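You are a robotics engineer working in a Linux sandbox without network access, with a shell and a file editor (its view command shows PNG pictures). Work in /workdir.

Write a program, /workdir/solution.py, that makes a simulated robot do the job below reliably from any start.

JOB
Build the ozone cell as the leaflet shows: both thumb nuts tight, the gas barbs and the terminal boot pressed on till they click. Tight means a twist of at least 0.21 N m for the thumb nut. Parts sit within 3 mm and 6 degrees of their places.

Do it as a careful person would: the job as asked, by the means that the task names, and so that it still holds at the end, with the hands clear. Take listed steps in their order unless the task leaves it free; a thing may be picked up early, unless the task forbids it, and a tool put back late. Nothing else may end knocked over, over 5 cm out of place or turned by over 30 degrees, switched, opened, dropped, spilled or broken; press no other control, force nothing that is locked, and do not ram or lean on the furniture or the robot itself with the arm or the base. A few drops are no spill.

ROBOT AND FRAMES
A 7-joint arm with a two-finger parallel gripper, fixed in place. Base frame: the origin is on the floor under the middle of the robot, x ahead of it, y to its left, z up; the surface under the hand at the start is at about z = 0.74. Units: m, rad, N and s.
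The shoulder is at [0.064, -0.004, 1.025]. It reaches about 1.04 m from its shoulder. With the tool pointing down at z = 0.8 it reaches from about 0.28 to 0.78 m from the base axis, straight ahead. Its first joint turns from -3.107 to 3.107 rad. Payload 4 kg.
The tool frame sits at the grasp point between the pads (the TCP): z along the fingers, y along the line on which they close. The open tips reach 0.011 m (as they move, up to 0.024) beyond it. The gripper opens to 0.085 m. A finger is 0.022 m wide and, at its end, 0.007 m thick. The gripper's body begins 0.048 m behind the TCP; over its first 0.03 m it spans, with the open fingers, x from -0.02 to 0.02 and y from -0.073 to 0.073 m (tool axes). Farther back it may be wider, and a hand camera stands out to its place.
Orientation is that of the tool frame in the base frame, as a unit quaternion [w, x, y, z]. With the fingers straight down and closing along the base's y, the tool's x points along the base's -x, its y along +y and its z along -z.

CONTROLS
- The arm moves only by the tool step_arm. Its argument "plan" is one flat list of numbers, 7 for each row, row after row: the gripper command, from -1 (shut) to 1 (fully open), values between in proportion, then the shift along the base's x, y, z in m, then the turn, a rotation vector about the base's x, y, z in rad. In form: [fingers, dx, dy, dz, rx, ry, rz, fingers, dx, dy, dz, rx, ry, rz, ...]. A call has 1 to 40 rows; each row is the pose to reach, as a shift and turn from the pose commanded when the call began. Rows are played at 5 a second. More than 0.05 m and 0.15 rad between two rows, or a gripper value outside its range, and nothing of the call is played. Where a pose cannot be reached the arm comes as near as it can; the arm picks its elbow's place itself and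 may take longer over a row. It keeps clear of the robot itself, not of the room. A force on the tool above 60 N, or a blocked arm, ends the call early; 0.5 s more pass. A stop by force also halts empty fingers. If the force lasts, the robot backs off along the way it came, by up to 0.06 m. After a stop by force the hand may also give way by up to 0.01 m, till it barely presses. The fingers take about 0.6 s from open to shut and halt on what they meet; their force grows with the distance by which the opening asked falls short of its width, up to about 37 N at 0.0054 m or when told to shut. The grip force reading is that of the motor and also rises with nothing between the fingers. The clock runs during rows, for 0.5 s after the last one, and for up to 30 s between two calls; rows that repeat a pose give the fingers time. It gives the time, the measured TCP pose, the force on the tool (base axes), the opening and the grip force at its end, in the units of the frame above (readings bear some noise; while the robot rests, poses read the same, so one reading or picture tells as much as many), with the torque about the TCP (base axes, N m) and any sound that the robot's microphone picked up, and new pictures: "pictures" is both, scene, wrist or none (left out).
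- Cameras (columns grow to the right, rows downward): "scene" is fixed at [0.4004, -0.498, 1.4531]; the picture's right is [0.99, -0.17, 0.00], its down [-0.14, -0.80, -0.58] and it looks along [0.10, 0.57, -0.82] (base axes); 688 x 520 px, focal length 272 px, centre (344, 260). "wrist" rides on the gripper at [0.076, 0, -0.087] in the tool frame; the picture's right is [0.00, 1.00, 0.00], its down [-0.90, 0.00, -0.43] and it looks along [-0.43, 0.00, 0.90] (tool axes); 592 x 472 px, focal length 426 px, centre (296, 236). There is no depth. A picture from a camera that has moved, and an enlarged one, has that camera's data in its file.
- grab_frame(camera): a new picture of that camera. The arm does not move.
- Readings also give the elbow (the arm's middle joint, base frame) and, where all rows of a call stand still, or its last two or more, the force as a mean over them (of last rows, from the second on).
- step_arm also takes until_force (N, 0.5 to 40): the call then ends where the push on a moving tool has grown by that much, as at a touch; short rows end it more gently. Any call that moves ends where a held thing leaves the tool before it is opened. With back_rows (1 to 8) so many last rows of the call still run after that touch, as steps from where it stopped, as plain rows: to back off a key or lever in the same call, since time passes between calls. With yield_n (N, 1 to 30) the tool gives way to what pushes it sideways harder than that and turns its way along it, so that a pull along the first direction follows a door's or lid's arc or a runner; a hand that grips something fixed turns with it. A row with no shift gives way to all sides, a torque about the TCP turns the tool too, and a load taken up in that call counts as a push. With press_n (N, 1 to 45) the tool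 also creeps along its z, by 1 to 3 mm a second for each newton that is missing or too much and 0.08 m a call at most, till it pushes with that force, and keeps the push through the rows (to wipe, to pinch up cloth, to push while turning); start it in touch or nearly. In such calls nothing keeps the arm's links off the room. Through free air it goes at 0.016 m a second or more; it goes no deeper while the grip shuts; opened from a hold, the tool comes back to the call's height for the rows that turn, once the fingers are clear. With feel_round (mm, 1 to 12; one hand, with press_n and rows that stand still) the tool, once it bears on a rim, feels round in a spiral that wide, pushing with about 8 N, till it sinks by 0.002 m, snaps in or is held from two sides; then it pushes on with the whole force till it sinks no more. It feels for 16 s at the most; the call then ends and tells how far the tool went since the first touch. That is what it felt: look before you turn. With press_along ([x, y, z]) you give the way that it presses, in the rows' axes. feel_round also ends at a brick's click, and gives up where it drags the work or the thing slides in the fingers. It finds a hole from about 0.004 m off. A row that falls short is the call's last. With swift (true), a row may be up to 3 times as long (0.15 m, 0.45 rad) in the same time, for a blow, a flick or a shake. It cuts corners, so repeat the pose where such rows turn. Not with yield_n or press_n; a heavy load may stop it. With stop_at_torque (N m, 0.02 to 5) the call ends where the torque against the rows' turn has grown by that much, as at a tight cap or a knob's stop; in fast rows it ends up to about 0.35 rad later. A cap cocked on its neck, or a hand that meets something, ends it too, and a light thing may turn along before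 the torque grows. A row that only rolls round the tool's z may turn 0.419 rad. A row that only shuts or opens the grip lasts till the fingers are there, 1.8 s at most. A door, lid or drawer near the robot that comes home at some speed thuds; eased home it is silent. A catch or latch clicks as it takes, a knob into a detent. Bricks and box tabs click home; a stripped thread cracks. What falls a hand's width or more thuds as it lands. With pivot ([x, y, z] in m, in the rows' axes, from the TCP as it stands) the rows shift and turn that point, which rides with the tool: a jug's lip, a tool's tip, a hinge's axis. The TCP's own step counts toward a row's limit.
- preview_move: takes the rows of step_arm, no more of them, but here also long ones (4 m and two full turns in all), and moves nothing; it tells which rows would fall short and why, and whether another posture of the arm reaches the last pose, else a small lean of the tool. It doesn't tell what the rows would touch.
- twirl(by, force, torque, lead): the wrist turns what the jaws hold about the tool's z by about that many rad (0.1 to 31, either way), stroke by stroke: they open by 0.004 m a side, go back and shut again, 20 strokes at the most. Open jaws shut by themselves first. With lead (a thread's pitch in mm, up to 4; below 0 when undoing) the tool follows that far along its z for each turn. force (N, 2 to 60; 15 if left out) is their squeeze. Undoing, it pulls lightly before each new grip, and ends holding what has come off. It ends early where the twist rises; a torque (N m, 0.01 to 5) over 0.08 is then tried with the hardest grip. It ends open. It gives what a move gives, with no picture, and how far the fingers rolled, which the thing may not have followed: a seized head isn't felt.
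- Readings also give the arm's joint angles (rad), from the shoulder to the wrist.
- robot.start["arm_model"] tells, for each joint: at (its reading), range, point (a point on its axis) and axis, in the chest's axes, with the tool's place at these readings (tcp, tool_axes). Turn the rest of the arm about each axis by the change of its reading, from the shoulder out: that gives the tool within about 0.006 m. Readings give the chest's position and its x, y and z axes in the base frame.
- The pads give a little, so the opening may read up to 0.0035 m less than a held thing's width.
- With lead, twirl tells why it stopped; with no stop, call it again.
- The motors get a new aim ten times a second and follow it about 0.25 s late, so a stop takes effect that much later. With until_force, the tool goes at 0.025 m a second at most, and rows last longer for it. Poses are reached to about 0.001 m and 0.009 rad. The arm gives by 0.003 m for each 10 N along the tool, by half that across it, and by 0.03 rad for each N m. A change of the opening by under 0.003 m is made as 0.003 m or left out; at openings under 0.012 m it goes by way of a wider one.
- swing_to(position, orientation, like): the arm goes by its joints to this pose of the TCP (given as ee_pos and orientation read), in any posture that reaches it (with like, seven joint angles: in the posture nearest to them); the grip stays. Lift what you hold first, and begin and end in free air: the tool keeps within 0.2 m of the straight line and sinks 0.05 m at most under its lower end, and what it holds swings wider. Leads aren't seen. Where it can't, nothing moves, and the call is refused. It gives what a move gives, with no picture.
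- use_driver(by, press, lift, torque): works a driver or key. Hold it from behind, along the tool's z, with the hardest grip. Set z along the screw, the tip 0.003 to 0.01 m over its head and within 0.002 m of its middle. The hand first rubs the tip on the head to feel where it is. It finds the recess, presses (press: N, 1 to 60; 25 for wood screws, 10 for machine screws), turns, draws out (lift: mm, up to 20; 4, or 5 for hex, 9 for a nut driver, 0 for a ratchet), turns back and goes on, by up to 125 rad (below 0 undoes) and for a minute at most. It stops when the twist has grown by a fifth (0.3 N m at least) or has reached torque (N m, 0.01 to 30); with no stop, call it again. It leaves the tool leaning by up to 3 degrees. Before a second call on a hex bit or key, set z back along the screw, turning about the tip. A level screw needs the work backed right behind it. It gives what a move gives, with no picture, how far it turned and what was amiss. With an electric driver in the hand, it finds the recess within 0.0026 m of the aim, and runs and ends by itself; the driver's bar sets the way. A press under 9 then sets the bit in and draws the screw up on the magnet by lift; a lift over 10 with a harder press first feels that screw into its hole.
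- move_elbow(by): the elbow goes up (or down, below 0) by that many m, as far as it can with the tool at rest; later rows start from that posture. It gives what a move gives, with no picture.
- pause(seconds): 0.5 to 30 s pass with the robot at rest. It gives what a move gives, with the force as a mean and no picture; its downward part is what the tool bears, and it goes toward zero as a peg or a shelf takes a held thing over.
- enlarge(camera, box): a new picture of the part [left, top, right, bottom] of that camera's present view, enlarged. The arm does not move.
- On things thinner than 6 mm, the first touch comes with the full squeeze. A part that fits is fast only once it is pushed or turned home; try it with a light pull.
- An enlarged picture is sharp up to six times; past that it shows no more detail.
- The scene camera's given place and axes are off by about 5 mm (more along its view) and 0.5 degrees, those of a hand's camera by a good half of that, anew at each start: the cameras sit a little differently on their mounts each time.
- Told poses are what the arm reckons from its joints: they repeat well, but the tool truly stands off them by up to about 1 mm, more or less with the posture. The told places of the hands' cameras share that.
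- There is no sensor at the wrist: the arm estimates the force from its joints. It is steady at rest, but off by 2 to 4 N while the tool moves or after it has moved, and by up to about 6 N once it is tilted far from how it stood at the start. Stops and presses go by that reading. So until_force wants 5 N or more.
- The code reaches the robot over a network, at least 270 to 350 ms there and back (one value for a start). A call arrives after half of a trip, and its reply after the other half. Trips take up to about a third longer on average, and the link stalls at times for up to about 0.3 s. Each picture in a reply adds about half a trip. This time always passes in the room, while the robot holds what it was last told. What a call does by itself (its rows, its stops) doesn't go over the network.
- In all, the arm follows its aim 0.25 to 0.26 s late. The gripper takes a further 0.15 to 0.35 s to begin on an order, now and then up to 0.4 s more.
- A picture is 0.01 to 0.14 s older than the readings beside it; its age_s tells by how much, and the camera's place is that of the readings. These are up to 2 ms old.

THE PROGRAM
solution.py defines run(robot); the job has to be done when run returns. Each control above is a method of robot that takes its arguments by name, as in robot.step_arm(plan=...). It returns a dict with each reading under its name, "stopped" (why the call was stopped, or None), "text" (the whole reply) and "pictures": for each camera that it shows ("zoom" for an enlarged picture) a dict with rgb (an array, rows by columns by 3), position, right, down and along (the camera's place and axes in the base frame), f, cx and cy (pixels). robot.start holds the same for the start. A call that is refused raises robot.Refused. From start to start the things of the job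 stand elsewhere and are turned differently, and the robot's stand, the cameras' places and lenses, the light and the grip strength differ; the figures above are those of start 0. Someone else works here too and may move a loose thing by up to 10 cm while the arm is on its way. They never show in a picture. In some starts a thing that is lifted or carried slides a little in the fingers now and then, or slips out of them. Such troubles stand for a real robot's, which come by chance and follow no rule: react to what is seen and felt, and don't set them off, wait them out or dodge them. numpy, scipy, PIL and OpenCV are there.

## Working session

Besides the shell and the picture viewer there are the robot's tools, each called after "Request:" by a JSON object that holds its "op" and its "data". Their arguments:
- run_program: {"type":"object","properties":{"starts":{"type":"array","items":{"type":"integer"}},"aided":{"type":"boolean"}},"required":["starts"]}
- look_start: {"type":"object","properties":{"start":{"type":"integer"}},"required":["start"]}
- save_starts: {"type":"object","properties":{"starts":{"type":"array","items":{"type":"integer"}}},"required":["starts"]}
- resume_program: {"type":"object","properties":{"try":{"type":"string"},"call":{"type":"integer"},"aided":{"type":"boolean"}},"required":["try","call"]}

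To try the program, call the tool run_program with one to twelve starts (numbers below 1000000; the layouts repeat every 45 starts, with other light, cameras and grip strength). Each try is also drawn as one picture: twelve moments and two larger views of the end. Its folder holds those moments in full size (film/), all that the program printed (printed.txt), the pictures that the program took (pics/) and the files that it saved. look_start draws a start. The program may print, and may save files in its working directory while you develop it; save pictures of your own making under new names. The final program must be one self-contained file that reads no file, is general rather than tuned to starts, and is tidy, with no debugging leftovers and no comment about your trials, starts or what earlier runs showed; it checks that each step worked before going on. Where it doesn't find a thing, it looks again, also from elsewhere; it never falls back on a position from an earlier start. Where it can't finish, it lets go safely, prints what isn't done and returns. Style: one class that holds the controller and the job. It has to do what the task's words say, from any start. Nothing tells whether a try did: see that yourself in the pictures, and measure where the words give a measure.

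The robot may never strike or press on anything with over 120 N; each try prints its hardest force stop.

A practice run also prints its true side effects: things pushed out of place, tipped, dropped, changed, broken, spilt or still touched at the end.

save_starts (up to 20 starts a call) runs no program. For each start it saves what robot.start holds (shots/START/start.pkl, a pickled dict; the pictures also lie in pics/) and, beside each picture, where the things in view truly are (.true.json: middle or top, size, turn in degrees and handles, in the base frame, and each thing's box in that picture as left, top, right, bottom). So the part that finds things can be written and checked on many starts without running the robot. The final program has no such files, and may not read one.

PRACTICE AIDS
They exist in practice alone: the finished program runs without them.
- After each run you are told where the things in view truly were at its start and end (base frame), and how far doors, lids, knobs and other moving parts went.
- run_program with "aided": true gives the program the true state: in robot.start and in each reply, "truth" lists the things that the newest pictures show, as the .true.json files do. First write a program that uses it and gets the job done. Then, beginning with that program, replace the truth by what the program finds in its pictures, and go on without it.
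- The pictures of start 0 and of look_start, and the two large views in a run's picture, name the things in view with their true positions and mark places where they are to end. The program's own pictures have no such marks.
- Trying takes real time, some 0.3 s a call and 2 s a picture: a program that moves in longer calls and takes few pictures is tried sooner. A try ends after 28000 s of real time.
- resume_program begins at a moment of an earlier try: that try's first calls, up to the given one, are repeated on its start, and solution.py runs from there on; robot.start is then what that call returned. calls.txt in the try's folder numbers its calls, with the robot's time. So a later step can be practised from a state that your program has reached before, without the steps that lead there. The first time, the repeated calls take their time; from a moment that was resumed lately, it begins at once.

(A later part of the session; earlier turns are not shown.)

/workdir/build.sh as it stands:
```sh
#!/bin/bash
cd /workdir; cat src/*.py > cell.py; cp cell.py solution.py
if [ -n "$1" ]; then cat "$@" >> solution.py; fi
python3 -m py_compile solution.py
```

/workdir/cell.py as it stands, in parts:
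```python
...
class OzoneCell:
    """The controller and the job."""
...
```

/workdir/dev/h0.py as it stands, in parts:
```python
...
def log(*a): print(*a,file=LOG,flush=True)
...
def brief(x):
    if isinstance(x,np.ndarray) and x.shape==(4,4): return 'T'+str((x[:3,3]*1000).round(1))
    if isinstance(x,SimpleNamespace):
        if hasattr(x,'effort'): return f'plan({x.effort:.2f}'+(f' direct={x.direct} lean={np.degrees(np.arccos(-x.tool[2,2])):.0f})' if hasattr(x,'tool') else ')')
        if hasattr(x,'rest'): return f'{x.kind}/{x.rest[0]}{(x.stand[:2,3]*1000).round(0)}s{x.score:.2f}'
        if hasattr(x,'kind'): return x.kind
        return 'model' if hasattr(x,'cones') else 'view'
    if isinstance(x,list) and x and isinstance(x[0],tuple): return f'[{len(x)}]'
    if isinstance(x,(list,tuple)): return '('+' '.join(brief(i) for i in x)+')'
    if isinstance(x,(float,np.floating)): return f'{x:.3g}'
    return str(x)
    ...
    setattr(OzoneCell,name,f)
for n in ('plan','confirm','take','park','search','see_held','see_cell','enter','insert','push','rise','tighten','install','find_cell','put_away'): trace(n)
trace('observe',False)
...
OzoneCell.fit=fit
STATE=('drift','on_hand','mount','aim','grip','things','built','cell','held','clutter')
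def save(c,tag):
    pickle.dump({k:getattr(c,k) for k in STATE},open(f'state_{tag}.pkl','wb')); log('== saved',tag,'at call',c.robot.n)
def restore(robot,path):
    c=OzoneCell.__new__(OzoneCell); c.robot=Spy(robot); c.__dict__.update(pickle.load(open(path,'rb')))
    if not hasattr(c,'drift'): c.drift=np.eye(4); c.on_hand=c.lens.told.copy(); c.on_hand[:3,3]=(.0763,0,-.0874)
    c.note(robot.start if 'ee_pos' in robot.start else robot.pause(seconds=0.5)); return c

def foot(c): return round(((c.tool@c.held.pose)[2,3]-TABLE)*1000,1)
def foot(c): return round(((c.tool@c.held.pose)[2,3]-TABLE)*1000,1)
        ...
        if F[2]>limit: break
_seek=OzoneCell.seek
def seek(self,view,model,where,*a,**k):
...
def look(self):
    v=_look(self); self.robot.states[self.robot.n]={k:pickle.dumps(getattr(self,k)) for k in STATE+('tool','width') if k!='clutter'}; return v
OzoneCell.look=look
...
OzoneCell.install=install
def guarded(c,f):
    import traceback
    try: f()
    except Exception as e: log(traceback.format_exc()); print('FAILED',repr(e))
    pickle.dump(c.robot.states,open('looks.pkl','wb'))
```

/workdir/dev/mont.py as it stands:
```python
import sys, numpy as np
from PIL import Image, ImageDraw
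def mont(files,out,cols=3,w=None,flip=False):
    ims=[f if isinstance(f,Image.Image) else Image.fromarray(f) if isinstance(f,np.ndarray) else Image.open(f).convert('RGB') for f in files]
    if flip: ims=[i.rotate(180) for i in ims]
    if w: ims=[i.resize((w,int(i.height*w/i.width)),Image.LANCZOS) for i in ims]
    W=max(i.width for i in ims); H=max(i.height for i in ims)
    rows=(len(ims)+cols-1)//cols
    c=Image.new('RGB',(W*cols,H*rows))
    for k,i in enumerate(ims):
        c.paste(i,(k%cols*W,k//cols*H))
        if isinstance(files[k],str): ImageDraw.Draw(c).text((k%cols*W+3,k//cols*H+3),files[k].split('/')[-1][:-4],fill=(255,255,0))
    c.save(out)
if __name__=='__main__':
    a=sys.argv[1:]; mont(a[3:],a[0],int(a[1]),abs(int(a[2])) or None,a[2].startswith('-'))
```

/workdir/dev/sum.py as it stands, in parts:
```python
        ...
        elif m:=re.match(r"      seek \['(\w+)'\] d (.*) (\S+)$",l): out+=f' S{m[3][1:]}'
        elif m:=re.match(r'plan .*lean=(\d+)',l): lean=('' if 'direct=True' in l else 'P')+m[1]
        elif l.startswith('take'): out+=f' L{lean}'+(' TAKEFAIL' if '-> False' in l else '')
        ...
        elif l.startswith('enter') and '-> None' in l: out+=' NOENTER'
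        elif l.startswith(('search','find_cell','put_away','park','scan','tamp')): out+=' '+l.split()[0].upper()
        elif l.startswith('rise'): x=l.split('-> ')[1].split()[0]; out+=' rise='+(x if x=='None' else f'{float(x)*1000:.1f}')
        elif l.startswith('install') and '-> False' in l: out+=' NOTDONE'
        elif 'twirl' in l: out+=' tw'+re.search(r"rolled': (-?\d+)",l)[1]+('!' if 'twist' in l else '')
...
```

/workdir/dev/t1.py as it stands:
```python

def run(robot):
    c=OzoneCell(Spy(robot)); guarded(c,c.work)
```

```bash
cd /workdir && python3 - <<'EOF'
s=open('dev/h0.py').read()
s=s.replace("f' direct={x.direct} lean=","f' rest={x.rest} lean=")
s=s.replace("if hasattr(x,'rest'): return f'{x.kind}/","if hasattr(x,'stand'): return f'{x.kind}/")
s=s.replace("('plan','confirm','take','park','search','see_held','see_cell','enter','insert','push','rise','tighten','install','find_cell','put_away')","('plan','confirm','take','park','search','see_held','see_cell','enter','insert','push','rise','tighten','install','find_cell','tamp','tamping','scan','secure','recover')")
s=s.replace("'held','clutter')\n","'held','clutter','bare','clicks')\n")
s=s.replace("if k!='clutter'}","if k not in ('clutter','bare')}")
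s=s.replace("    if not hasattr(c,'drift'): c.drift=np.eye(4); c.on_hand=c.lens.told.copy(); c.on_hand[:3,3]=(.0763,0,-.0874)\n","")
i=s.index("def foot(c)"); j=s.index("_seek=OzoneCell.seek")
s=s[:i]+s[j:]
s=s.replace("def guarded(c,f):","""_work_print=print
def print(*a): log('PRINT',*a); _work_print(*a)
def guarded(c,f):""")
open('dev/h0.py','w').write(s)
s=open('dev/sum.py').read()
s=s.replace("'direct=True' in l","'rest=None' in l")
s=s.replace("('search','find_cell','put_away','park','scan','tamp')","('search','find_cell','recover','park','scan','tamp ')")
s=s.replace("elif l.startswith('install') and '-> False' in l: out+=' NOTDONE'","elif l.startswith('secure') and '-> False' in l: out+=' NOTTHERE'\n        elif l.startswith('PRINT'): out+='\\n'+l.strip()")
open('dev/sum.py','w').write(s)
EOF
./build.sh dev/h0.py dev/t1.py; cat dev/see.py; ls runs; sed -n 1,200p dev/h0.py | grep -n "STATE\|def print"
```

```text
"see.py run call... : montage of the pictures of these calls -> /tmp/a.png"
import sys,glob,re
sys.path.insert(0,'/workdir/dev')
from mont import mont
def folder(run): return sorted(glob.glob(f'/workdir/runs/{run}*'))[0]
def picmap(run):
    d=folder(run); calls=[int(m) for m in re.findall(r'#(\d+) (?:grab_frame|enlarge)',open(d+'/log.txt').read())]
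    files=sorted((f for f in glob.glob(d+'/pics/*.png') if not f.split('/')[-1].startswith('000')),key=lambda f:int(f.split('/')[-1].split('_')[0]))
    return dict(zip(calls,files[-len(calls):]))
if __name__=='__main__':
    m=picmap(sys.argv[1]); cs=[int(a) for a in sys.argv[2:]] or list(m)
    n=len(cs); cols=min(n,3) if n<=6 else 4 if n<=12 else 6
    mont([m[c] for c in cs],'/tmp/a.png',cols,min(592,1500//cols)); print(cs)
002_start0
003_start0
004_start0
005_start3
006_start0
007_start1
008_start1
008_start12
008_start15
008_start17
008_start2
008_start4
008_start5
008_start8
009_start2
010_start2
011_start2
012_start2
013_start2
014_start2
015_start2
016_start2
017_start2
018_start0
018_start3
019_start3
020_start3
021_start3
022_start3
023_start0
023_start1
023_start3
023_start4
50:STATE=('drift','on_hand','mount','aim','grip','things','built','cell','held','clutter','bare','clicks')
52:    pickle.dump({k:getattr(c,k) for k in STATE},open(f'state_{tag}.pkl','wb')); log('== saved',tag,'at call',c.robot.n)
63:    v=_look(self); self.robot.states[self.robot.n]={k:pickle.dumps(getattr(self,k)) for k in STATE+('tool','width') if k not in ('clutter','bare')}; return v
70:def print(*a): log('PRINT',*a); _work_print(*a)
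```

Request:
{"op": "run_program", "data": {"starts": [0,1,3,4,5,8,12,15]}}

```text
start 0: the program crashed; ended at 8 s after 1 calls; force stops 0; side effects: none; picture: runs/024_start0/film.png
truly, at the start (base frame, m): cell base middle [0.624, -0.1, 0.819], turned -90.0 degrees; tube seal middle [0.398, 0.15, 0.744], turned 107.0 degrees; tube seal middle [0.336, 0.389, 0.744], turned -118.0 degrees; ceramic tube middle [0.685, -0.246, 0.782], turned 139.0 degrees; cooling disc middle [0.409, 0.392, 0.745], turned 178.0 degrees; cell spacer middle [0.479, 0.152, 0.744], turned 131.0 degrees; cooling disc middle [0.361, 0.298, 0.745], turned 86.0 degrees; cell spacer middle [0.323, -0.111, 0.744], turned -146.0 degrees; cooling disc middle [0.518, 0.298, 0.745], turned 129.0 degrees; cell spacer middle [0.653, 0.06, 0.744], turned -62.0 degrees; cooling disc middle [0.665, 0.356, 0.745], turned -86.0 degrees; cell spacer middle [0.525, 0.453, 0.744], turned -1.0 degrees; cooling disc middle [0.616, 0.216, 0.745], turned 106.0 degrees; cell head middle [0.509, -0.32, 0.75], turned -99.0 degrees; cell fan middle [0.487, -0.478, 0.77], turned -114.0 degrees; thumb nut middle [0.45, 0.061, 0.747], turned 22.0 degrees
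truly, at the end (base frame, m): cell base middle [0.624, -0.1, 0.819], turned -90.0 degrees; tube seal middle [0.398, 0.15, 0.744], turned 107.0 degrees; tube seal middle [0.336, 0.389, 0.744], turned -118.0 degrees; ceramic tube middle [0.685, -0.246, 0.782], turned 139.0 degrees; cooling disc middle [0.409, 0.392, 0.745], turned 178.0 degrees; cell spacer middle [0.479, 0.152, 0.744], turned 131.0 degrees; cooling disc middle [0.361, 0.298, 0.745], turned 86.0 degrees; cell spacer middle [0.323, -0.111, 0.744], turned -146.0 degrees; cooling disc middle [0.518, 0.298, 0.745], turned 129.0 degrees; cell spacer middle [0.653, 0.06, 0.744], turned -62.0 degrees; cooling disc middle [0.665, 0.356, 0.745], turned -86.0 degrees; cell spacer middle [0.525, 0.453, 0.744], turned -1.0 degrees; cooling disc middle [0.616, 0.216, 0.745], turned 106.0 degrees; cell head middle [0.509, -0.32, 0.75], turned -99.0 degrees; cell fan middle [0.487, -0.478, 0.77], turned -114.0 degrees; thumb nut middle [0.45, 0.061, 0.747], turned 22.0 degrees
  ~~~~~~~~~~~~~~~~~~~^^^^^^^^^^^^^^^^^^^^^^^^^^^^^^^^^^^^^^^^^^^^^^
                                  orientation=orientation.tolist(), like=postures[-1].tolist()))
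                                  ^^^^^^^^^^^^^^^^^^^^^^^^^^^^^^^^^^^^^^^^^^^^^^^^^^^^^^^^^^^^^
  File "solution.py", line 1368, in f
    log(f'   #{s.n} {name}',f"{len(k['plan'])//7}r" if 'plan' in k else '',{a:b for a,b in k.items() if a not in('plan','position','orientation','like')} or '','t',r.get('clock'),(np.array(r['ee_pos'])*1000),'F',np.round(r.get('mean force',r['ft_force'])),'w',r['gripper_width'],r['grip_force'],(r['stopped'] or '').replace('the force on the tool changed by as much as was asked; the commanded pose now lies on','FORCE;'+' '*99)[:110].strip(),extra or '',(np.array(r['joint angles']),np.round(k['like'],2)) if 'like' in k and abs(np.array(r['joint angles'])-k['like']).max()>0.2 else '')
    ~~~^^^^^^^^^^^^^^^^^^^^^^^^^^^^^^^^^^^^^^^^^^^^^^^^^^^^^^^^^^^^^^^^^^^^^^^^^^^^^^^^^^^^^^^^^^^^^^^^^^^^^^^^^^^^^^^^^^^^^^^^^^^^^^^^^^^^^^^^^^^^^^^^^^^^^^^^^^^^^^^^^^^^^^^^^^^^^^^^^^^^^^^^^^^^^^^^^^^^^^^^^^^^^^^^^^^^^^^^^^^^^^^^^^^^^^^^^^^^^^^^^^^^^^^^^^^^^^^^^^^^^^^^^^^^^^^^^^^^^^^^^^^^^^^^^^^^^^^^^^^^^^^^^^^^^^^^^^^^^^^^^^^^^^^^^^^^^^^^^^^^^^^^^^^^^^^^^^^^^^^^^^^^^^^^^^^^^^^^^^^^^^^^^^^^^^^^^^^^^^^^^^^^^^^^^^^^^^^^^^^^^^^^^^^^^^^^^^^^^^^^^^^^^^^^^^^^^^^^^^^^^^^^^^^^^^^^^^^^^^^^^^^^^^^^^^^^^^^^^^^^^^^^^^^^^^^^^^^^^^^^^^^^^^^^^^^^^^^^^^^^^^^^^^^^^^^^^^^^^^^^^^^^^^^^^^^^^^^^^^^^
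  File "solution.py", line 1344, in log
    def log(*a): print(*a,file=LOG,flush=True)
                 ~~~~~^^^^^^^^^^^^^^^^^^^^^^^^
TypeError: print() got an unexpected keyword argument 'file'

During handling of the above exception, another exception occurred:

Traceback (most recent call last):
  File "solution.py", line 1415, in run
    c=OzoneCell(Spy(robot)); guarded(c,c.work)
                             ~~~~~~~^^^^^^^^^^
  File "solution.py", line 1411, in guarded
    except Exception as e: log(traceback.format_exc()); print('FAILED',repr(e))
                           ~~~^^^^^^^^^^^^^^^^^^^^^^^^
  File "solution.py", line 1344, in log
    def log(*a): print(*a,file=LOG,flush=True)
                 ~~~~~^^^^^^^^^^^^^^^^^^^^^^^^
TypeError: print() got an unexpected keyword argument 'file'

start 1: the program crashed; ended at 8 s after 1 calls; force stops 0; side effects: none; picture: runs/024_start1/film.png
truly, at the start (base frame, m): cell base middle [0.528, -0.104, 0.819], turned 174.0 degrees; tube seal middle [0.303, -0.129, 0.744], turned -39.0 degrees; tube seal middle [0.356, -0.051, 0.744], turned 24.0 degrees; ceramic tube middle [0.518, -0.242, 0.782], turned -163.0 degrees; cooling disc middle [0.318, 0.403, 0.745], turned 101.0 degrees; cell spacer middle [0.454, 0.418, 0.744], turned -102.0 degrees; cooling disc middle [0.351, 0.236, 0.745], turned -17.0 degrees; cell spacer middle [0.394, 0.113, 0.744], turned -101.0 degrees; cooling disc middle [0.721, 0.207, 0.745], turned 96.0 degrees; cell spacer middle [0.345, 0.038, 0.744], turned 20.0 degrees; cooling disc middle [0.521, 0.068, 0.745], turned -34.0 degrees; cell spacer middle [0.602, 0.156, 0.744], turned -4.0 degrees; cooling disc middle [0.669, 0.392, 0.745], turned -105.0 degrees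; cell head middle [0.525, -0.537, 0.75], turned -112.0 degrees; cell fan middle [0.406, -0.467, 0.77], turned -56.0 degrees; thumb nut middle [0.393, -0.145, 0.747], turned 38.0 degrees
truly, at the end (base frame, m): cell base middle [0.528, -0.104, 0.819], turned 174.0 degrees; tube seal middle [0.303, -0.129, 0.744], turned -39.0 degrees; tube seal middle [0.356, -0.051, 0.744], turned 24.0 degrees; ceramic tube middle [0.518, -0.242, 0.782], turned -163.0 degrees; cooling disc middle [0.318, 0.403, 0.745], turned 101.0 degrees; cell spacer middle [0.454, 0.418, 0.744], turned -102.0 degrees; cooling disc middle [0.351, 0.236, 0.745], turned -17.0 degrees; cell spacer middle [0.394, 0.113, 0.744], turned -101.0 degrees; cooling disc middle [0.721, 0.207, 0.745], turned 96.0 degrees; cell spacer middle [0.345, 0.038, 0.744], turned 20.0 degrees; cooling disc middle [0.521, 0.068, 0.745], turned -34.0 degrees; cell spacer middle [0.602, 0.156, 0.744], turned -4.0 degrees; cooling disc middle [0.669, 0.392, 0.745], turned -105.0 degrees; cell head middle [0.525, -0.537, 0.75], turned -112.0 degrees; cell fan middle [0.406, -0.467, 0.77], turned -56.0 degrees; thumb nut middle [0.393, -0.145, 0.747], turned 38.0 degrees
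  ~~~~~~~~~~~~~~~~~~~^^^^^^^^^^^^^^^^^^^^^^^^^^^^^^^^^^^^^^^^^^^^^^
                                  orientation=orientation.tolist(), like=postures[-1].tolist()))
                                  ^^^^^^^^^^^^^^^^^^^^^^^^^^^^^^^^^^^^^^^^^^^^^^^^^^^^^^^^^^^^^
  File "solution.py", line 1368, in f
    log(f'   #{s.n} {name}',f"{len(k['plan'])//7}r" if 'plan' in k else '',{a:b for a,b in k.items() if a not in('plan','position','orientation','like')} or '','t',r.get('clock'),(np.array(r['ee_pos'])*1000),'F',np.round(r.get('mean force',r['ft_force'])),'w',r['gripper_width'],r['grip_force'],(r['stopped'] or '').replace('the force on the tool changed by as much as was asked; the commanded pose now lies on','FORCE;'+' '*99)[:110].strip(),extra or '',(np.array(r['joint angles']),np.round(k['like'],2)) if 'like' in k and abs(np.array(r['joint angles'])-k['like']).max()>0.2 else '')
    ~~~^^^^^^^^^^^^^^^^^^^^^^^^^^^^^^^^^^^^^^^^^^^^^^^^^^^^^^^^^^^^^^^^^^^^^^^^^^^^^^^^^^^^^^^^^^^^^^^^^^^^^^^^^^^^^^^^^^^^^^^^^^^^^^^^^^^^^^^^^^^^^^^^^^^^^^^^^^^^^^^^^^^^^^^^^^^^^^^^^^^^^^^^^^^^^^^^^^^^^^^^^^^^^^^^^^^^^^^^^^^^^^^^^^^^^^^^^^^^^^^^^^^^^^^^^^^^^^^^^^^^^^^^^^^^^^^^^^^^^^^^^^^^^^^^^^^^^^^^^^^^^^^^^^^^^^^^^^^^^^^^^^^^^^^^^^^^^^^^^^^^^^^^^^^^^^^^^^^^^^^^^^^^^^^^^^^^^^^^^^^^^^^^^^^^^^^^^^^^^^^^^^^^^^^^^^^^^^^^^^^^^^^^^^^^^^^^^^^^^^^^^^^^^^^^^^^^^^^^^^^^^^^^^^^^^^^^^^^^^^^^^^^^^^^^^^^^^^^^^^^^^^^^^^^^^^^^^^^^^^^^^^^^^^^^^^^^^^^^^^^^^^^^^^^^^^^^^^^^^^^^^^^^^^^^^^^^^^^^^^^^
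  File "solution.py", line 1344, in log
    def log(*a): print(*a,file=LOG,flush=True)
                 ~~~~~^^^^^^^^^^^^^^^^^^^^^^^^
TypeError: print() got an unexpected keyword argument 'file'

During handling of the above exception, another exception occurred:

Traceback (most recent call last):
  File "solution.py", line 1415, in run
    c=OzoneCell(Spy(robot)); guarded(c,c.work)
                             ~~~~~~~^^^^^^^^^^
  File "solution.py", line 1411, in guarded
    except Exception as e: log(traceback.format_exc()); print('FAILED',repr(e))
                           ~~~^^^^^^^^^^^^^^^^^^^^^^^^
  File "solution.py", line 1344, in log
    def log(*a): print(*a,file=LOG,flush=True)
                 ~~~~~^^^^^^^^^^^^^^^^^^^^^^^^
TypeError: print() got an unexpected keyword argument 'file'

start 3: the program crashed; ended at 8 s after 1 calls; force stops 0; side effects: none; picture: runs/024_start3/film.png
truly, at the start (base frame, m): cell base middle [0.647, 0.175, 0.819], turned 96.0 degrees; tube seal middle [0.372, -0.039, 0.744], turned 41.0 degrees; tube seal middle [0.595, 0.023, 0.744], turned 33.0 degrees; ceramic tube middle [0.713, -0.084, 0.782], turned -25.0 degrees; cooling disc middle [0.364, 0.438, 0.745], turned -2.0 degrees; cell spacer middle [0.433, -0.026, 0.744], turned 176.0 degrees; cooling disc middle [0.516, 0.065, 0.745], turned 48.0 degrees; cell spacer middle [0.577, -0.075, 0.744], turned 92.0 degrees; cooling disc middle [0.598, 0.365, 0.745], turned -37.0 degrees; cell spacer middle [0.429, 0.291, 0.744], turned 30.0 degrees; cooling disc middle [0.486, 0.478, 0.745], turned -139.0 degrees; cell spacer middle [0.5, 0.183, 0.744], turned -24.0 degrees; cooling disc middle [0.61, 0.525, 0.745], turned 98.0 degrees; cell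 head middle [0.528, -0.202, 0.75], turned -68.0 degrees; cell fan middle [0.583, -0.364, 0.77], turned -114.0 degrees; thumb nut middle [0.424, 0.162, 0.747], turned -32.0 degrees
truly, at the end (base frame, m): cell base middle [0.647, 0.175, 0.819], turned 96.0 degrees; tube seal middle [0.372, -0.039, 0.744], turned 41.0 degrees; tube seal middle [0.595, 0.023, 0.744], turned 33.0 degrees; ceramic tube middle [0.713, -0.084, 0.782], turned -25.0 degrees; cooling disc middle [0.364, 0.438, 0.745], turned -2.0 degrees; cell spacer middle [0.433, -0.026, 0.744], turned 176.0 degrees; cooling disc middle [0.516, 0.065, 0.745], turned 48.0 degrees; cell spacer middle [0.577, -0.075, 0.744], turned 92.0 degrees; cooling disc middle [0.598, 0.365, 0.745], turned -37.0 degrees; cell spacer middle [0.429, 0.291, 0.744], turned 30.0 degrees; cooling disc middle [0.486, 0.478, 0.745], turned -139.0 degrees; cell spacer middle [0.5, 0.183, 0.744], turned -24.0 degrees; cooling disc middle [0.61, 0.525, 0.745], turned 98.0 degrees; cell head middle [0.528, -0.202, 0.75], turned -68.0 degrees; cell fan middle [0.583, -0.364, 0.77], turned -114.0 degrees; thumb nut middle [0.424, 0.162, 0.747], turned -32.0 degrees
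  ~~~~~~~~~~~~~~~~~~~^^^^^^^^^^^^^^^^^^^^^^^^^^^^^^^^^^^^^^^^^^^^^^
                                  orientation=orientation.tolist(), like=postures[-1].tolist()))
                                  ^^^^^^^^^^^^^^^^^^^^^^^^^^^^^^^^^^^^^^^^^^^^^^^^^^^^^^^^^^^^^
  File "solution.py", line 1368, in f
    log(f'   #{s.n} {name}',f"{len(k['plan'])//7}r" if 'plan' in k else '',{a:b for a,b in k.items() if a not in('plan','position','orientation','like')} or '','t',r.get('clock'),(np.array(r['ee_pos'])*1000),'F',np.round(r.get('mean force',r['ft_force'])),'w',r['gripper_width'],r['grip_force'],(r['stopped'] or '').replace('the force on the tool changed by as much as was asked; the commanded pose now lies on','FORCE;'+' '*99)[:110].strip(),extra or '',(np.array(r['joint angles']),np.round(k['like'],2)) if 'like' in k and abs(np.array(r['joint angles'])-k['like']).max()>0.2 else '')
    ~~~^^^^^^^^^^^^^^^^^^^^^^^^^^^^^^^^^^^^^^^^^^^^^^^^^^^^^^^^^^^^^^^^^^^^^^^^^^^^^^^^^^^^^^^^^^^^^^^^^^^^^^^^^^^^^^^^^^^^^^^^^^^^^^^^^^^^^^^^^^^^^^^^^^^^^^^^^^^^^^^^^^^^^^^^^^^^^^^^^^^^^^^^^^^^^^^^^^^^^^^^^^^^^^^^^^^^^^^^^^^^^^^^^^^^^^^^^^^^^^^^^^^^^^^^^^^^^^^^^^^^^^^^^^^^^^^^^^^^^^^^^^^^^^^^^^^^^^^^^^^^^^^^^^^^^^^^^^^^^^^^^^^^^^^^^^^^^^^^^^^^^^^^^^^^^^^^^^^^^^^^^^^^^^^^^^^^^^^^^^^^^^^^^^^^^^^^^^^^^^^^^^^^^^^^^^^^^^^^^^^^^^^^^^^^^^^^^^^^^^^^^^^^^^^^^^^^^^^^^^^^^^^^^^^^^^^^^^^^^^^^^^^^^^^^^^^^^^^^^^^^^^^^^^^^^^^^^^^^^^^^^^^^^^^^^^^^^^^^^^^^^^^^^^^^^^^^^^^^^^^^^^^^^^^^^^^^^^^^^^^^
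  File "solution.py", line 1344, in log
    def log(*a): print(*a,file=LOG,flush=True)
                 ~~~~~^^^^^^^^^^^^^^^^^^^^^^^^
TypeError: print() got an unexpected keyword argument 'file'

During handling of the above exception, another exception occurred:

Traceback (most recent call last):
  File "solution.py", line 1415, in run
    c=OzoneCell(Spy(robot)); guarded(c,c.work)
                             ~~~~~~~^^^^^^^^^^
  File "solution.py", line 1411, in guarded
    except Exception as e: log(traceback.format_exc()); print('FAILED',repr(e))
                           ~~~^^^^^^^^^^^^^^^^^^^^^^^^
  File "solution.py", line 1344, in log
    def log(*a): print(*a,file=LOG,flush=True)
                 ~~~~~^^^^^^^^^^^^^^^^^^^^^^^^
TypeError: print() got an unexpected keyword argument 'file'

start 4: the program crashed; ended at 8 s after 1 calls; force stops 0; side effects: none; picture: runs/024_start4/film.png
truly, at the start (base frame, m): cell base middle [0.635, -0.1, 0.819], turned -90.0 degrees; tube seal middle [0.751, -0.024, 0.744], turned -41.0 degrees; tube seal middle [0.745, -0.163, 0.744], turned 13.0 degrees; ceramic tube middle [0.88, -0.272, 0.782], turned 59.0 degrees; cooling disc middle [0.468, 0.025, 0.745], turned 131.0 degrees; cell spacer middle [0.526, -0.068, 0.744], turned -124.0 degrees; cooling disc middle [0.553, 0.235, 0.745], turned 162.0 degrees; cell spacer middle [0.666, 0.042, 0.744], turned -149.0 degrees; cooling disc middle [0.432, 0.182, 0.745], turned 24.0 degrees; cell spacer middle [0.43, -0.224, 0.744], turned 22.0 degrees; cooling disc middle [0.661, 0.124, 0.745], turned 37.0 degrees; cell spacer middle [0.743, 0.098, 0.744], turned -18.0 degrees; cooling disc middle [0.692, 0.307, 0.745], turned -106.0 degrees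; cell head middle [0.545, -0.344, 0.75], turned -77.0 degrees; cell fan middle [0.446, -0.41, 0.77], turned -80.0 degrees; thumb nut middle [0.421, -0.061, 0.747], turned -67.0 degrees
truly, at the end (base frame, m): cell base middle [0.635, -0.1, 0.819], turned -90.0 degrees; tube seal middle [0.745, -0.163, 0.744], turned 13.0 degrees; ceramic tube middle [0.88, -0.272, 0.782], turned 59.0 degrees; cooling disc middle [0.468, 0.025, 0.745], turned 131.0 degrees; cell spacer middle [0.526, -0.068, 0.744], turned -124.0 degrees; cooling disc middle [0.553, 0.235, 0.745], turned 162.0 degrees; cell spacer middle [0.666, 0.042, 0.744], turned -149.0 degrees; cooling disc middle [0.432, 0.182, 0.745], turned 24.0 degrees; cell spacer middle [0.43, -0.224, 0.744], turned 22.0 degrees; cooling disc middle [0.661, 0.124, 0.745], turned 37.0 degrees; cell spacer middle [0.743, 0.098, 0.744], turned -18.0 degrees; cooling disc middle [0.692, 0.307, 0.745], turned -106.0 degrees; cell head middle [0.545, -0.344, 0.75], turned -77.0 degrees; cell fan middle [0.446, -0.41, 0.77], turned -80.0 degrees; thumb nut middle [0.421, -0.061, 0.747], turned -67.0 degrees; gas barb middle [0.441, -0.312, 0.748], turned -79.0 degrees
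  ~~~~~~~~~~~~~~~~~~~^^^^^^^^^^^^^^^^^^^^^^^^^^^^^^^^^^^^^^^^^^^^^^
                                  orientation=orientation.tolist(), like=postures[-1].tolist()))
                                  ^^^^^^^^^^^^^^^^^^^^^^^^^^^^^^^^^^^^^^^^^^^^^^^^^^^^^^^^^^^^^
  File "solution.py", line 1368, in f
    log(f'   #{s.n} {name}',f"{len(k['plan'])//7}r" if 'plan' in k else '',{a:b for a,b in k.items() if a not in('plan','position','orientation','like')} or '','t',r.get('clock'),(np.array(r['ee_pos'])*1000),'F',np.round(r.get('mean force',r['ft_force'])),'w',r['gripper_width'],r['grip_force'],(r['stopped'] or '').replace('the force on the tool changed by as much as was asked; the commanded pose now lies on','FORCE;'+' '*99)[:110].strip(),extra or '',(np.array(r['joint angles']),np.round(k['like'],2)) if 'like' in k and abs(np.array(r['joint angles'])-k['like']).max()>0.2 else '')
    ~~~^^^^^^^^^^^^^^^^^^^^^^^^^^^^^^^^^^^^^^^^^^^^^^^^^^^^^^^^^^^^^^^^^^^^^^^^^^^^^^^^^^^^^^^^^^^^^^^^^^^^^^^^^^^^^^^^^^^^^^^^^^^^^^^^^^^^^^^^^^^^^^^^^^^^^^^^^^^^^^^^^^^^^^^^^^^^^^^^^^^^^^^^^^^^^^^^^^^^^^^^^^^^^^^^^^^^^^^^^^^^^^^^^^^^^^^^^^^^^^^^^^^^^^^^^^^^^^^^^^^^^^^^^^^^^^^^^^^^^^^^^^^^^^^^^^^^^^^^^^^^^^^^^^^^^^^^^^^^^^^^^^^^^^^^^^^^^^^^^^^^^^^^^^^^^^^^^^^^^^^^^^^^^^^^^^^^^^^^^^^^^^^^^^^^^^^^^^^^^^^^^^^^^^^^^^^^^^^^^^^^^^^^^^^^^^^^^^^^^^^^^^^^^^^^^^^^^^^^^^^^^^^^^^^^^^^^^^^^^^^^^^^^^^^^^^^^^^^^^^^^^^^^^^^^^^^^^^^^^^^^^^^^^^^^^^^^^^^^^^^^^^^^^^^^^^^^^^^^^^^^^^^^^^^^^^^^^^^^^^^^
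  File "solution.py", line 1344, in log
    def log(*a): print(*a,file=LOG,flush=True)
                 ~~~~~^^^^^^^^^^^^^^^^^^^^^^^^
TypeError: print() got an unexpected keyword argument 'file'

During handling of the above exception, another exception occurred:

Traceback (most recent call last):
  File "solution.py", line 1415, in run
    c=OzoneCell(Spy(robot)); guarded(c,c.work)
                             ~~~~~~~^^^^^^^^^^
  File "solution.py", line 1411, in guarded
    except Exception as e: log(traceback.format_exc()); print('FAILED',repr(e))
                           ~~~^^^^^^^^^^^^^^^^^^^^^^^^
  File "solution.py", line 1344, in log
    def log(*a): print(*a,file=LOG,flush=True)
                 ~~~~~^^^^^^^^^^^^^^^^^^^^^^^^
TypeError: print() got an unexpected keyword argument 'file'

start 5: the program crashed; ended at 9 s after 1 calls; force stops 0; side effects: none; picture: runs/024_start5/film.png
truly, at the start (base frame, m): cell base middle [0.617, 0.071, 0.819], turned 20.0 degrees; tube seal middle [0.367, 0.269, 0.744], turned -107.0 degrees; tube seal middle [0.373, 0.333, 0.744], turned -112.0 degrees; ceramic tube middle [0.368, -0.144, 0.782], turned -155.0 degrees; cooling disc middle [0.375, 0.466, 0.745], turned 51.0 degrees; cell spacer middle [0.449, 0.057, 0.744], turned 144.0 degrees; cooling disc middle [0.751, 0.413, 0.745], turned -121.0 degrees; cell spacer middle [0.509, 0.348, 0.744], turned -102.0 degrees; cooling disc middle [0.522, 0.253, 0.745], turned -112.0 degrees; cell spacer middle [0.491, 0.487, 0.744], turned 58.0 degrees; cooling disc middle [0.68, 0.619, 0.745], turned -88.0 degrees; cell spacer middle [0.462, 0.583, 0.744], turned -113.0 degrees; cooling disc middle [0.686, 0.233, 0.745], turned 100.0 degrees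; cell head middle [0.603, -0.376, 0.75], turned -163.0 degrees; cell fan middle [0.423, -0.303, 0.77], turned -106.0 degrees; thumb nut middle [0.457, 0.146, 0.747], turned 157.0 degrees
truly, at the end (base frame, m): cell base middle [0.617, 0.071, 0.819], turned 20.0 degrees; tube seal middle [0.367, 0.269, 0.744], turned -107.0 degrees; tube seal middle [0.373, 0.333, 0.744], turned -112.0 degrees; ceramic tube middle [0.368, -0.144, 0.782], turned -155.0 degrees; cooling disc middle [0.375, 0.466, 0.745], turned 51.0 degrees; cell spacer middle [0.449, 0.057, 0.744], turned 144.0 degrees; cooling disc middle [0.751, 0.413, 0.745], turned -121.0 degrees; cell spacer middle [0.509, 0.348, 0.744], turned -102.0 degrees; cooling disc middle [0.522, 0.253, 0.745], turned -112.0 degrees; cell spacer middle [0.491, 0.487, 0.744], turned 58.0 degrees; cooling disc middle [0.68, 0.619, 0.745], turned -88.0 degrees; cell spacer middle [0.462, 0.583, 0.744], turned -113.0 degrees; cooling disc middle [0.686, 0.233, 0.745], turned 100.0 degrees; cell head middle [0.603, -0.376, 0.75], turned -163.0 degrees; cell fan middle [0.423, -0.303, 0.77], turned -106.0 degrees; thumb nut middle [0.457, 0.146, 0.747], turned 157.0 degrees
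  ~~~~~~~~~~~~~~~~~~~^^^^^^^^^^^^^^^^^^^^^^^^^^^^^^^^^^^^^^^^^^^^^^
                                  orientation=orientation.tolist(), like=postures[-1].tolist()))
                                  ^^^^^^^^^^^^^^^^^^^^^^^^^^^^^^^^^^^^^^^^^^^^^^^^^^^^^^^^^^^^^
  File "solution.py", line 1368, in f
    log(f'   #{s.n} {name}',f"{len(k['plan'])//7}r" if 'plan' in k else '',{a:b for a,b in k.items() if a not in('plan','position','orientation','like')} or '','t',r.get('clock'),(np.array(r['ee_pos'])*1000),'F',np.round(r.get('mean force',r['ft_force'])),'w',r['gripper_width'],r['grip_force'],(r['stopped'] or '').replace('the force on the tool changed by as much as was asked; the commanded pose now lies on','FORCE;'+' '*99)[:110].strip(),extra or '',(np.array(r['joint angles']),np.round(k['like'],2)) if 'like' in k and abs(np.array(r['joint angles'])-k['like']).max()>0.2 else '')
    ~~~^^^^^^^^^^^^^^^^^^^^^^^^^^^^^^^^^^^^^^^^^^^^^^^^^^^^^^^^^^^^^^^^^^^^^^^^^^^^^^^^^^^^^^^^^^^^^^^^^^^^^^^^^^^^^^^^^^^^^^^^^^^^^^^^^^^^^^^^^^^^^^^^^^^^^^^^^^^^^^^^^^^^^^^^^^^^^^^^^^^^^^^^^^^^^^^^^^^^^^^^^^^^^^^^^^^^^^^^^^^^^^^^^^^^^^^^^^^^^^^^^^^^^^^^^^^^^^^^^^^^^^^^^^^^^^^^^^^^^^^^^^^^^^^^^^^^^^^^^^^^^^^^^^^^^^^^^^^^^^^^^^^^^^^^^^^^^^^^^^^^^^^^^^^^^^^^^^^^^^^^^^^^^^^^^^^^^^^^^^^^^^^^^^^^^^^^^^^^^^^^^^^^^^^^^^^^^^^^^^^^^^^^^^^^^^^^^^^^^^^^^^^^^^^^^^^^^^^^^^^^^^^^^^^^^^^^^^^^^^^^^^^^^^^^^^^^^^^^^^^^^^^^^^^^^^^^^^^^^^^^^^^^^^^^^^^^^^^^^^^^^^^^^^^^^^^^^^^^^^^^^^^^^^^^^^^^^^^^^^^^
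  File "solution.py", line 1344, in log
    def log(*a): print(*a,file=LOG,flush=True)
                 ~~~~~^^^^^^^^^^^^^^^^^^^^^^^^
TypeError: print() got an unexpected keyword argument 'file'

During handling of the above exception, another exception occurred:

Traceback (most recent call last):
  File "solution.py", line 1415, in run
    c=OzoneCell(Spy(robot)); guarded(c,c.work)
                             ~~~~~~~^^^^^^^^^^
  File "solution.py", line 1411, in guarded
    except Exception as e: log(traceback.format_exc()); print('FAILED',repr(e))
                           ~~~^^^^^^^^^^^^^^^^^^^^^^^^
  File "solution.py", line 1344, in log
    def log(*a): print(*a,file=LOG,flush=True)
                 ~~~~~^^^^^^^^^^^^^^^^^^^^^^^^
TypeError: print() got an unexpected keyword argument 'file'

start 8: the program crashed; ended at 8 s after 1 calls; force stops 0; side effects: none; picture: runs/024_start8/film.png
truly, at the start (base frame, m): cell base middle [0.601, -0.053, 0.819], turned 79.0 degrees; tube seal middle [0.621, 0.527, 0.744], turned 138.0 degrees; tube seal middle [0.611, 0.202, 0.744], turned -6.0 degrees; ceramic tube middle [0.422, -0.413, 0.782], turned 142.0 degrees; cooling disc middle [0.464, 0.14, 0.745], turned 148.0 degrees; cell spacer middle [0.446, 0.417, 0.744], turned -1.0 degrees; cooling disc middle [0.707, 0.307, 0.745], turned -173.0 degrees; cell spacer middle [0.553, 0.096, 0.744], turned 50.0 degrees; cooling disc middle [0.693, 0.133, 0.745], turned 130.0 degrees; cell spacer middle [0.699, 0.542, 0.744], turned -154.0 degrees; cooling disc middle [0.639, 0.397, 0.745], turned -6.0 degrees; cell spacer middle [0.616, 0.299, 0.744], turned -68.0 degrees; cooling disc middle [0.533, 0.354, 0.745], turned -163.0 degrees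; cell head middle [0.502, -0.236, 0.75], turned 177.0 degrees; cell fan middle [0.463, -0.323, 0.77], turned -109.0 degrees; thumb nut middle [0.633, -0.478, 0.747], turned 10.0 degrees
truly, at the end (base frame, m): cell base middle [0.601, -0.053, 0.819], turned 79.0 degrees; tube seal middle [0.621, 0.527, 0.744], turned 138.0 degrees; tube seal middle [0.611, 0.202, 0.744], turned -6.0 degrees; ceramic tube middle [0.422, -0.413, 0.782], turned 142.0 degrees; cooling disc middle [0.464, 0.14, 0.745], turned 148.0 degrees; cell spacer middle [0.446, 0.417, 0.744], turned -1.0 degrees; cooling disc middle [0.707, 0.307, 0.745], turned -173.0 degrees; cell spacer middle [0.553, 0.096, 0.744], turned 50.0 degrees; cooling disc middle [0.693, 0.133, 0.745], turned 130.0 degrees; cell spacer middle [0.699, 0.542, 0.744], turned -154.0 degrees; cooling disc middle [0.639, 0.397, 0.745], turned -6.0 degrees; cell spacer middle [0.616, 0.299, 0.744], turned -68.0 degrees; cooling disc middle [0.533, 0.354, 0.745], turned -163.0 degrees; cell head middle [0.502, -0.236, 0.75], turned 177.0 degrees; cell fan middle [0.463, -0.323, 0.77], turned -109.0 degrees; thumb nut middle [0.633, -0.478, 0.747], turned 10.0 degrees
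  ~~~~~~~~~~~~~~~~~~~^^^^^^^^^^^^^^^^^^^^^^^^^^^^^^^^^^^^^^^^^^^^^^
                                  orientation=orientation.tolist(), like=postures[-1].tolist()))
                                  ^^^^^^^^^^^^^^^^^^^^^^^^^^^^^^^^^^^^^^^^^^^^^^^^^^^^^^^^^^^^^
  File "solution.py", line 1368, in f
    log(f'   #{s.n} {name}',f"{len(k['plan'])//7}r" if 'plan' in k else '',{a:b for a,b in k.items() if a not in('plan','position','orientation','like')} or '','t',r.get('clock'),(np.array(r['ee_pos'])*1000),'F',np.round(r.get('mean force',r['ft_force'])),'w',r['gripper_width'],r['grip_force'],(r['stopped'] or '').replace('the force on the tool changed by as much as was asked; the commanded pose now lies on','FORCE;'+' '*99)[:110].strip(),extra or '',(np.array(r['joint angles']),np.round(k['like'],2)) if 'like' in k and abs(np.array(r['joint angles'])-k['like']).max()>0.2 else '')
    ~~~^^^^^^^^^^^^^^^^^^^^^^^^^^^^^^^^^^^^^^^^^^^^^^^^^^^^^^^^^^^^^^^^^^^^^^^^^^^^^^^^^^^^^^^^^^^^^^^^^^^^^^^^^^^^^^^^^^^^^^^^^^^^^^^^^^^^^^^^^^^^^^^^^^^^^^^^^^^^^^^^^^^^^^^^^^^^^^^^^^^^^^^^^^^^^^^^^^^^^^^^^^^^^^^^^^^^^^^^^^^^^^^^^^^^^^^^^^^^^^^^^^^^^^^^^^^^^^^^^^^^^^^^^^^^^^^^^^^^^^^^^^^^^^^^^^^^^^^^^^^^^^^^^^^^^^^^^^^^^^^^^^^^^^^^^^^^^^^^^^^^^^^^^^^^^^^^^^^^^^^^^^^^^^^^^^^^^^^^^^^^^^^^^^^^^^^^^^^^^^^^^^^^^^^^^^^^^^^^^^^^^^^^^^^^^^^^^^^^^^^^^^^^^^^^^^^^^^^^^^^^^^^^^^^^^^^^^^^^^^^^^^^^^^^^^^^^^^^^^^^^^^^^^^^^^^^^^^^^^^^^^^^^^^^^^^^^^^^^^^^^^^^^^^^^^^^^^^^^^^^^^^^^^^^^^^^^^^^^^^^^
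  File "solution.py", line 1344, in log
    def log(*a): print(*a,file=LOG,flush=True)
                 ~~~~~^^^^^^^^^^^^^^^^^^^^^^^^
TypeError: print() got an unexpected keyword argument 'file'

During handling of the above exception, another exception occurred:

Traceback (most recent call last):
  File "solution.py", line 1415, in run
    c=OzoneCell(Spy(robot)); guarded(c,c.work)
                             ~~~~~~~^^^^^^^^^^
  File "solution.py", line 1411, in guarded
    except Exception as e: log(traceback.format_exc()); print('FAILED',repr(e))
                           ~~~^^^^^^^^^^^^^^^^^^^^^^^^
  File "solution.py", line 1344, in log
    def log(*a): print(*a,file=LOG,flush=True)
                 ~~~~~^^^^^^^^^^^^^^^^^^^^^^^^
TypeError: print() got an unexpected keyword argument 'file'

start 12: the program crashed; ended at 7 s after 1 calls; force stops 0; side effects: none; picture: runs/024_start12/film.png
truly, at the start (base frame, m): cell base middle [0.581, 0.082, 0.819], turned -90.0 degrees; tube seal middle [0.671, 0.233, 0.744], turned 157.0 degrees; tube seal middle [0.431, 0.236, 0.744], turned 22.0 degrees; ceramic tube middle [0.473, 0.056, 0.782], turned -55.0 degrees; cooling disc middle [0.47, 0.427, 0.745], turned 61.0 degrees; cell spacer middle [0.39, 0.084, 0.744], turned 158.0 degrees; cooling disc middle [0.4, 0.327, 0.745], turned -175.0 degrees; cell spacer middle [0.461, 0.122, 0.744], turned -135.0 degrees; cooling disc middle [0.447, 0.52, 0.745], turned -19.0 degrees; cell spacer middle [0.626, -0.079, 0.744], turned -68.0 degrees; cooling disc middle [0.57, 0.31, 0.745], turned -164.0 degrees; cell spacer middle [0.702, 0.102, 0.744], turned -14.0 degrees; cooling disc middle [0.588, 0.421, 0.745], turned 113.0 degrees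; cell head middle [0.485, -0.206, 0.75], turned -81.0 degrees; cell fan middle [0.615, -0.373, 0.77], turned -93.0 degrees; thumb nut middle [0.428, -0.069, 0.747], turned 139.0 degrees
truly, at the end (base frame, m): cell base middle [0.581, 0.082, 0.819], turned -90.0 degrees; tube seal middle [0.671, 0.233, 0.744], turned 157.0 degrees; tube seal middle [0.431, 0.236, 0.744], turned 22.0 degrees; ceramic tube middle [0.473, 0.056, 0.782], turned -55.0 degrees; cooling disc middle [0.47, 0.427, 0.745], turned 61.0 degrees; cell spacer middle [0.39, 0.084, 0.744], turned 158.0 degrees; cooling disc middle [0.4, 0.327, 0.745], turned -175.0 degrees; cell spacer middle [0.461, 0.122, 0.744], turned -135.0 degrees; cooling disc middle [0.447, 0.52, 0.745], turned -19.0 degrees; cell spacer middle [0.626, -0.079, 0.744], turned -68.0 degrees; cooling disc middle [0.57, 0.31, 0.745], turned -164.0 degrees; cell spacer middle [0.702, 0.102, 0.744], turned -14.0 degrees; cooling disc middle [0.588, 0.421, 0.745], turned 113.0 degrees; cell head middle [0.485, -0.206, 0.75], turned -81.0 degrees; cell fan middle [0.615, -0.373, 0.77], turned -93.0 degrees; thumb nut middle [0.428, -0.069, 0.747], turned 139.0 degrees
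  ~~~~~~~~~~~~~~~~~~~^^^^^^^^^^^^^^^^^^^^^^^^^^^^^^^^^^^^^^^^^^^^^^
                                  orientation=orientation.tolist(), like=postures[-1].tolist()))
                                  ^^^^^^^^^^^^^^^^^^^^^^^^^^^^^^^^^^^^^^^^^^^^^^^^^^^^^^^^^^^^^
  File "solution.py", line 1368, in f
    log(f'   #{s.n} {name}',f"{len(k['plan'])//7}r" if 'plan' in k else '',{a:b for a,b in k.items() if a not in('plan','position','orientation','like')} or '','t',r.get('clock'),(np.array(r['ee_pos'])*1000),'F',np.round(r.get('mean force',r['ft_force'])),'w',r['gripper_width'],r['grip_force'],(r['stopped'] or '').replace('the force on the tool changed by as much as was asked; the commanded pose now lies on','FORCE;'+' '*99)[:110].strip(),extra or '',(np.array(r['joint angles']),np.round(k['like'],2)) if 'like' in k and abs(np.array(r['joint angles'])-k['like']).max()>0.2 else '')
    ~~~^^^^^^^^^^^^^^^^^^^^^^^^^^^^^^^^^^^^^^^^^^^^^^^^^^^^^^^^^^^^^^^^^^^^^^^^^^^^^^^^^^^^^^^^^^^^^^^^^^^^^^^^^^^^^^^^^^^^^^^^^^^^^^^^^^^^^^^^^^^^^^^^^^^^^^^^^^^^^^^^^^^^^^^^^^^^^^^^^^^^^^^^^^^^^^^^^^^^^^^^^^^^^^^^^^^^^^^^^^^^^^^^^^^^^^^^^^^^^^^^^^^^^^^^^^^^^^^^^^^^^^^^^^^^^^^^^^^^^^^^^^^^^^^^^^^^^^^^^^^^^^^^^^^^^^^^^^^^^^^^^^^^^^^^^^^^^^^^^^^^^^^^^^^^^^^^^^^^^^^^^^^^^^^^^^^^^^^^^^^^^^^^^^^^^^^^^^^^^^^^^^^^^^^^^^^^^^^^^^^^^^^^^^^^^^^^^^^^^^^^^^^^^^^^^^^^^^^^^^^^^^^^^^^^^^^^^^^^^^^^^^^^^^^^^^^^^^^^^^^^^^^^^^^^^^^^^^^^^^^^^^^^^^^^^^^^^^^^^^^^^^^^^^^^^^^^^^^^^^^^^^^^^^^^^^^^^^^^^^^^
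  File "solution.py", line 1344, in log
    def log(*a): print(*a,file=LOG,flush=True)
                 ~~~~~^^^^^^^^^^^^^^^^^^^^^^^^
TypeError: print() got an unexpected keyword argument 'file'

During handling of the above exception, another exception occurred:

Traceback (most recent call last):
  File "solution.py", line 1415, in run
    c=OzoneCell(Spy(robot)); guarded(c,c.work)
                             ~~~~~~~^^^^^^^^^^
  File "solution.py", line 1411, in guarded
    except Exception as e: log(traceback.format_exc()); print('FAILED',repr(e))
                           ~~~^^^^^^^^^^^^^^^^^^^^^^^^
  File "solution.py", line 1344, in log
    def log(*a): print(*a,file=LOG,flush=True)
                 ~~~~~^^^^^^^^^^^^^^^^^^^^^^^^
TypeError: print() got an unexpected keyword argument 'file'

start 15: the program crashed; ended at 8 s after 1 calls; force stops 0; side effects: none; picture: runs/024_start15/film.png
truly, at the start (base frame, m): cell base middle [0.67, -0.065, 0.819], turned -72.0 degrees; tube seal middle [0.523, 0.31, 0.744], turned 43.0 degrees; tube seal middle [0.431, 0.038, 0.744], turned 38.0 degrees; ceramic tube middle [0.542, -0.129, 0.782], turned -170.0 degrees; cooling disc middle [0.753, 0.105, 0.745], turned 154.0 degrees; cell spacer middle [0.511, 0.233, 0.744], turned 173.0 degrees; cooling disc middle [0.645, 0.39, 0.745], turned 2.0 degrees; cell spacer middle [0.732, 0.19, 0.744], turned -25.0 degrees; cooling disc middle [0.597, 0.109, 0.745], turned -52.0 degrees; cell spacer middle [0.486, -0.093, 0.744], turned -77.0 degrees; cooling disc middle [0.811, 0.218, 0.745], turned 8.0 degrees; cell spacer middle [0.526, 0.013, 0.744], turned 150.0 degrees; cooling disc middle [0.504, 0.118, 0.745], turned 155.0 degrees;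 cell head middle [0.634, -0.566, 0.75], turned 153.0 degrees; cell fan middle [0.419, -0.428, 0.77], turned -85.0 degrees; thumb nut middle [0.755, -0.23, 0.747], turned 11.0 degrees
truly, at the end (base frame, m): cell base middle [0.67, -0.065, 0.819], turned -72.0 degrees; tube seal middle [0.523, 0.31, 0.744], turned 43.0 degrees; tube seal middle [0.431, 0.038, 0.744], turned 38.0 degrees; ceramic tube middle [0.542, -0.129, 0.782], turned -170.0 degrees; cooling disc middle [0.753, 0.105, 0.745], turned 154.0 degrees; cell spacer middle [0.511, 0.233, 0.744], turned 173.0 degrees; cooling disc middle [0.645, 0.39, 0.745], turned 2.0 degrees; cell spacer middle [0.732, 0.19, 0.744], turned -25.0 degrees; cooling disc middle [0.597, 0.109, 0.745], turned -52.0 degrees; cell spacer middle [0.486, -0.093, 0.744], turned -77.0 degrees; cooling disc middle [0.811, 0.218, 0.745], turned 8.0 degrees; cell spacer middle [0.526, 0.013, 0.744], turned 150.0 degrees; cooling disc middle [0.504, 0.118, 0.745], turned 155.0 degrees; cell head middle [0.634, -0.566, 0.75], turned 153.0 degrees; cell fan middle [0.419, -0.428, 0.77], turned -85.0 degrees; thumb nut middle [0.755, -0.23, 0.747], turned 11.0 degrees
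  ~~~~~~~~~~~~~~~~~~~^^^^^^^^^^^^^^^^^^^^^^^^^^^^^^^^^^^^^^^^^^^^^^
                                  orientation=orientation.tolist(), like=postures[-1].tolist()))
                                  ^^^^^^^^^^^^^^^^^^^^^^^^^^^^^^^^^^^^^^^^^^^^^^^^^^^^^^^^^^^^^
  File "solution.py", line 1368, in f
    log(f'   #{s.n} {name}',f"{len(k['plan'])//7}r" if 'plan' in k else '',{a:b for a,b in k.items() if a not in('plan','position','orientation','like')} or '','t',r.get('clock'),(np.array(r['ee_pos'])*1000),'F',np.round(r.get('mean force',r['ft_force'])),'w',r['gripper_width'],r['grip_force'],(r['stopped'] or '').replace('the force on the tool changed by as much as was asked; the commanded pose now lies on','FORCE;'+' '*99)[:110].strip(),extra or '',(np.array(r['joint angles']),np.round(k['like'],2)) if 'like' in k and abs(np.array(r['joint angles'])-k['like']).max()>0.2 else '')
    ~~~^^^^^^^^^^^^^^^^^^^^^^^^^^^^^^^^^^^^^^^^^^^^^^^^^^^^^^^^^^^^^^^^^^^^^^^^^^^^^^^^^^^^^^^^^^^^^^^^^^^^^^^^^^^^^^^^^^^^^^^^^^^^^^^^^^^^^^^^^^^^^^^^^^^^^^^^^^^^^^^^^^^^^^^^^^^^^^^^^^^^^^^^^^^^^^^^^^^^^^^^^^^^^^^^^^^^^^^^^^^^^^^^^^^^^^^^^^^^^^^^^^^^^^^^^^^^^^^^^^^^^^^^^^^^^^^^^^^^^^^^^^^^^^^^^^^^^^^^^^^^^^^^^^^^^^^^^^^^^^^^^^^^^^^^^^^^^^^^^^^^^^^^^^^^^^^^^^^^^^^^^^^^^^^^^^^^^^^^^^^^^^^^^^^^^^^^^^^^^^^^^^^^^^^^^^^^^^^^^^^^^^^^^^^^^^^^^^^^^^^^^^^^^^^^^^^^^^^^^^^^^^^^^^^^^^^^^^^^^^^^^^^^^^^^^^^^^^^^^^^^^^^^^^^^^^^^^^^^^^^^^^^^^^^^^^^^^^^^^^^^^^^^^^^^^^^^^^^^^^^^^^^^^^^^^^^^^^^^^^^^
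  File "solution.py", line 1344, in log
    def log(*a): print(*a,file=LOG,flush=True)
                 ~~~~~^^^^^^^^^^^^^^^^^^^^^^^^
TypeError: print() got an unexpected keyword argument 'file'

During handling of the above exception, another exception occurred:

Traceback (most recent call last):
  File "solution.py", line 1415, in run
    c=OzoneCell(Spy(robot)); guarded(c,c.work)
                             ~~~~~~~^^^^^^^^^^
  File "solution.py", line 1411, in guarded
    except Exception as e: log(traceback.format_exc()); print('FAILED',repr(e))
                           ~~~^^^^^^^^^^^^^^^^^^^^^^^^
  File "solution.py", line 1344, in log
    def log(*a): print(*a,file=LOG,flush=True)
                 ~~~~~^^^^^^^^^^^^^^^^^^^^^^^^
TypeError: print() got an unexpected keyword argument 'file'
```

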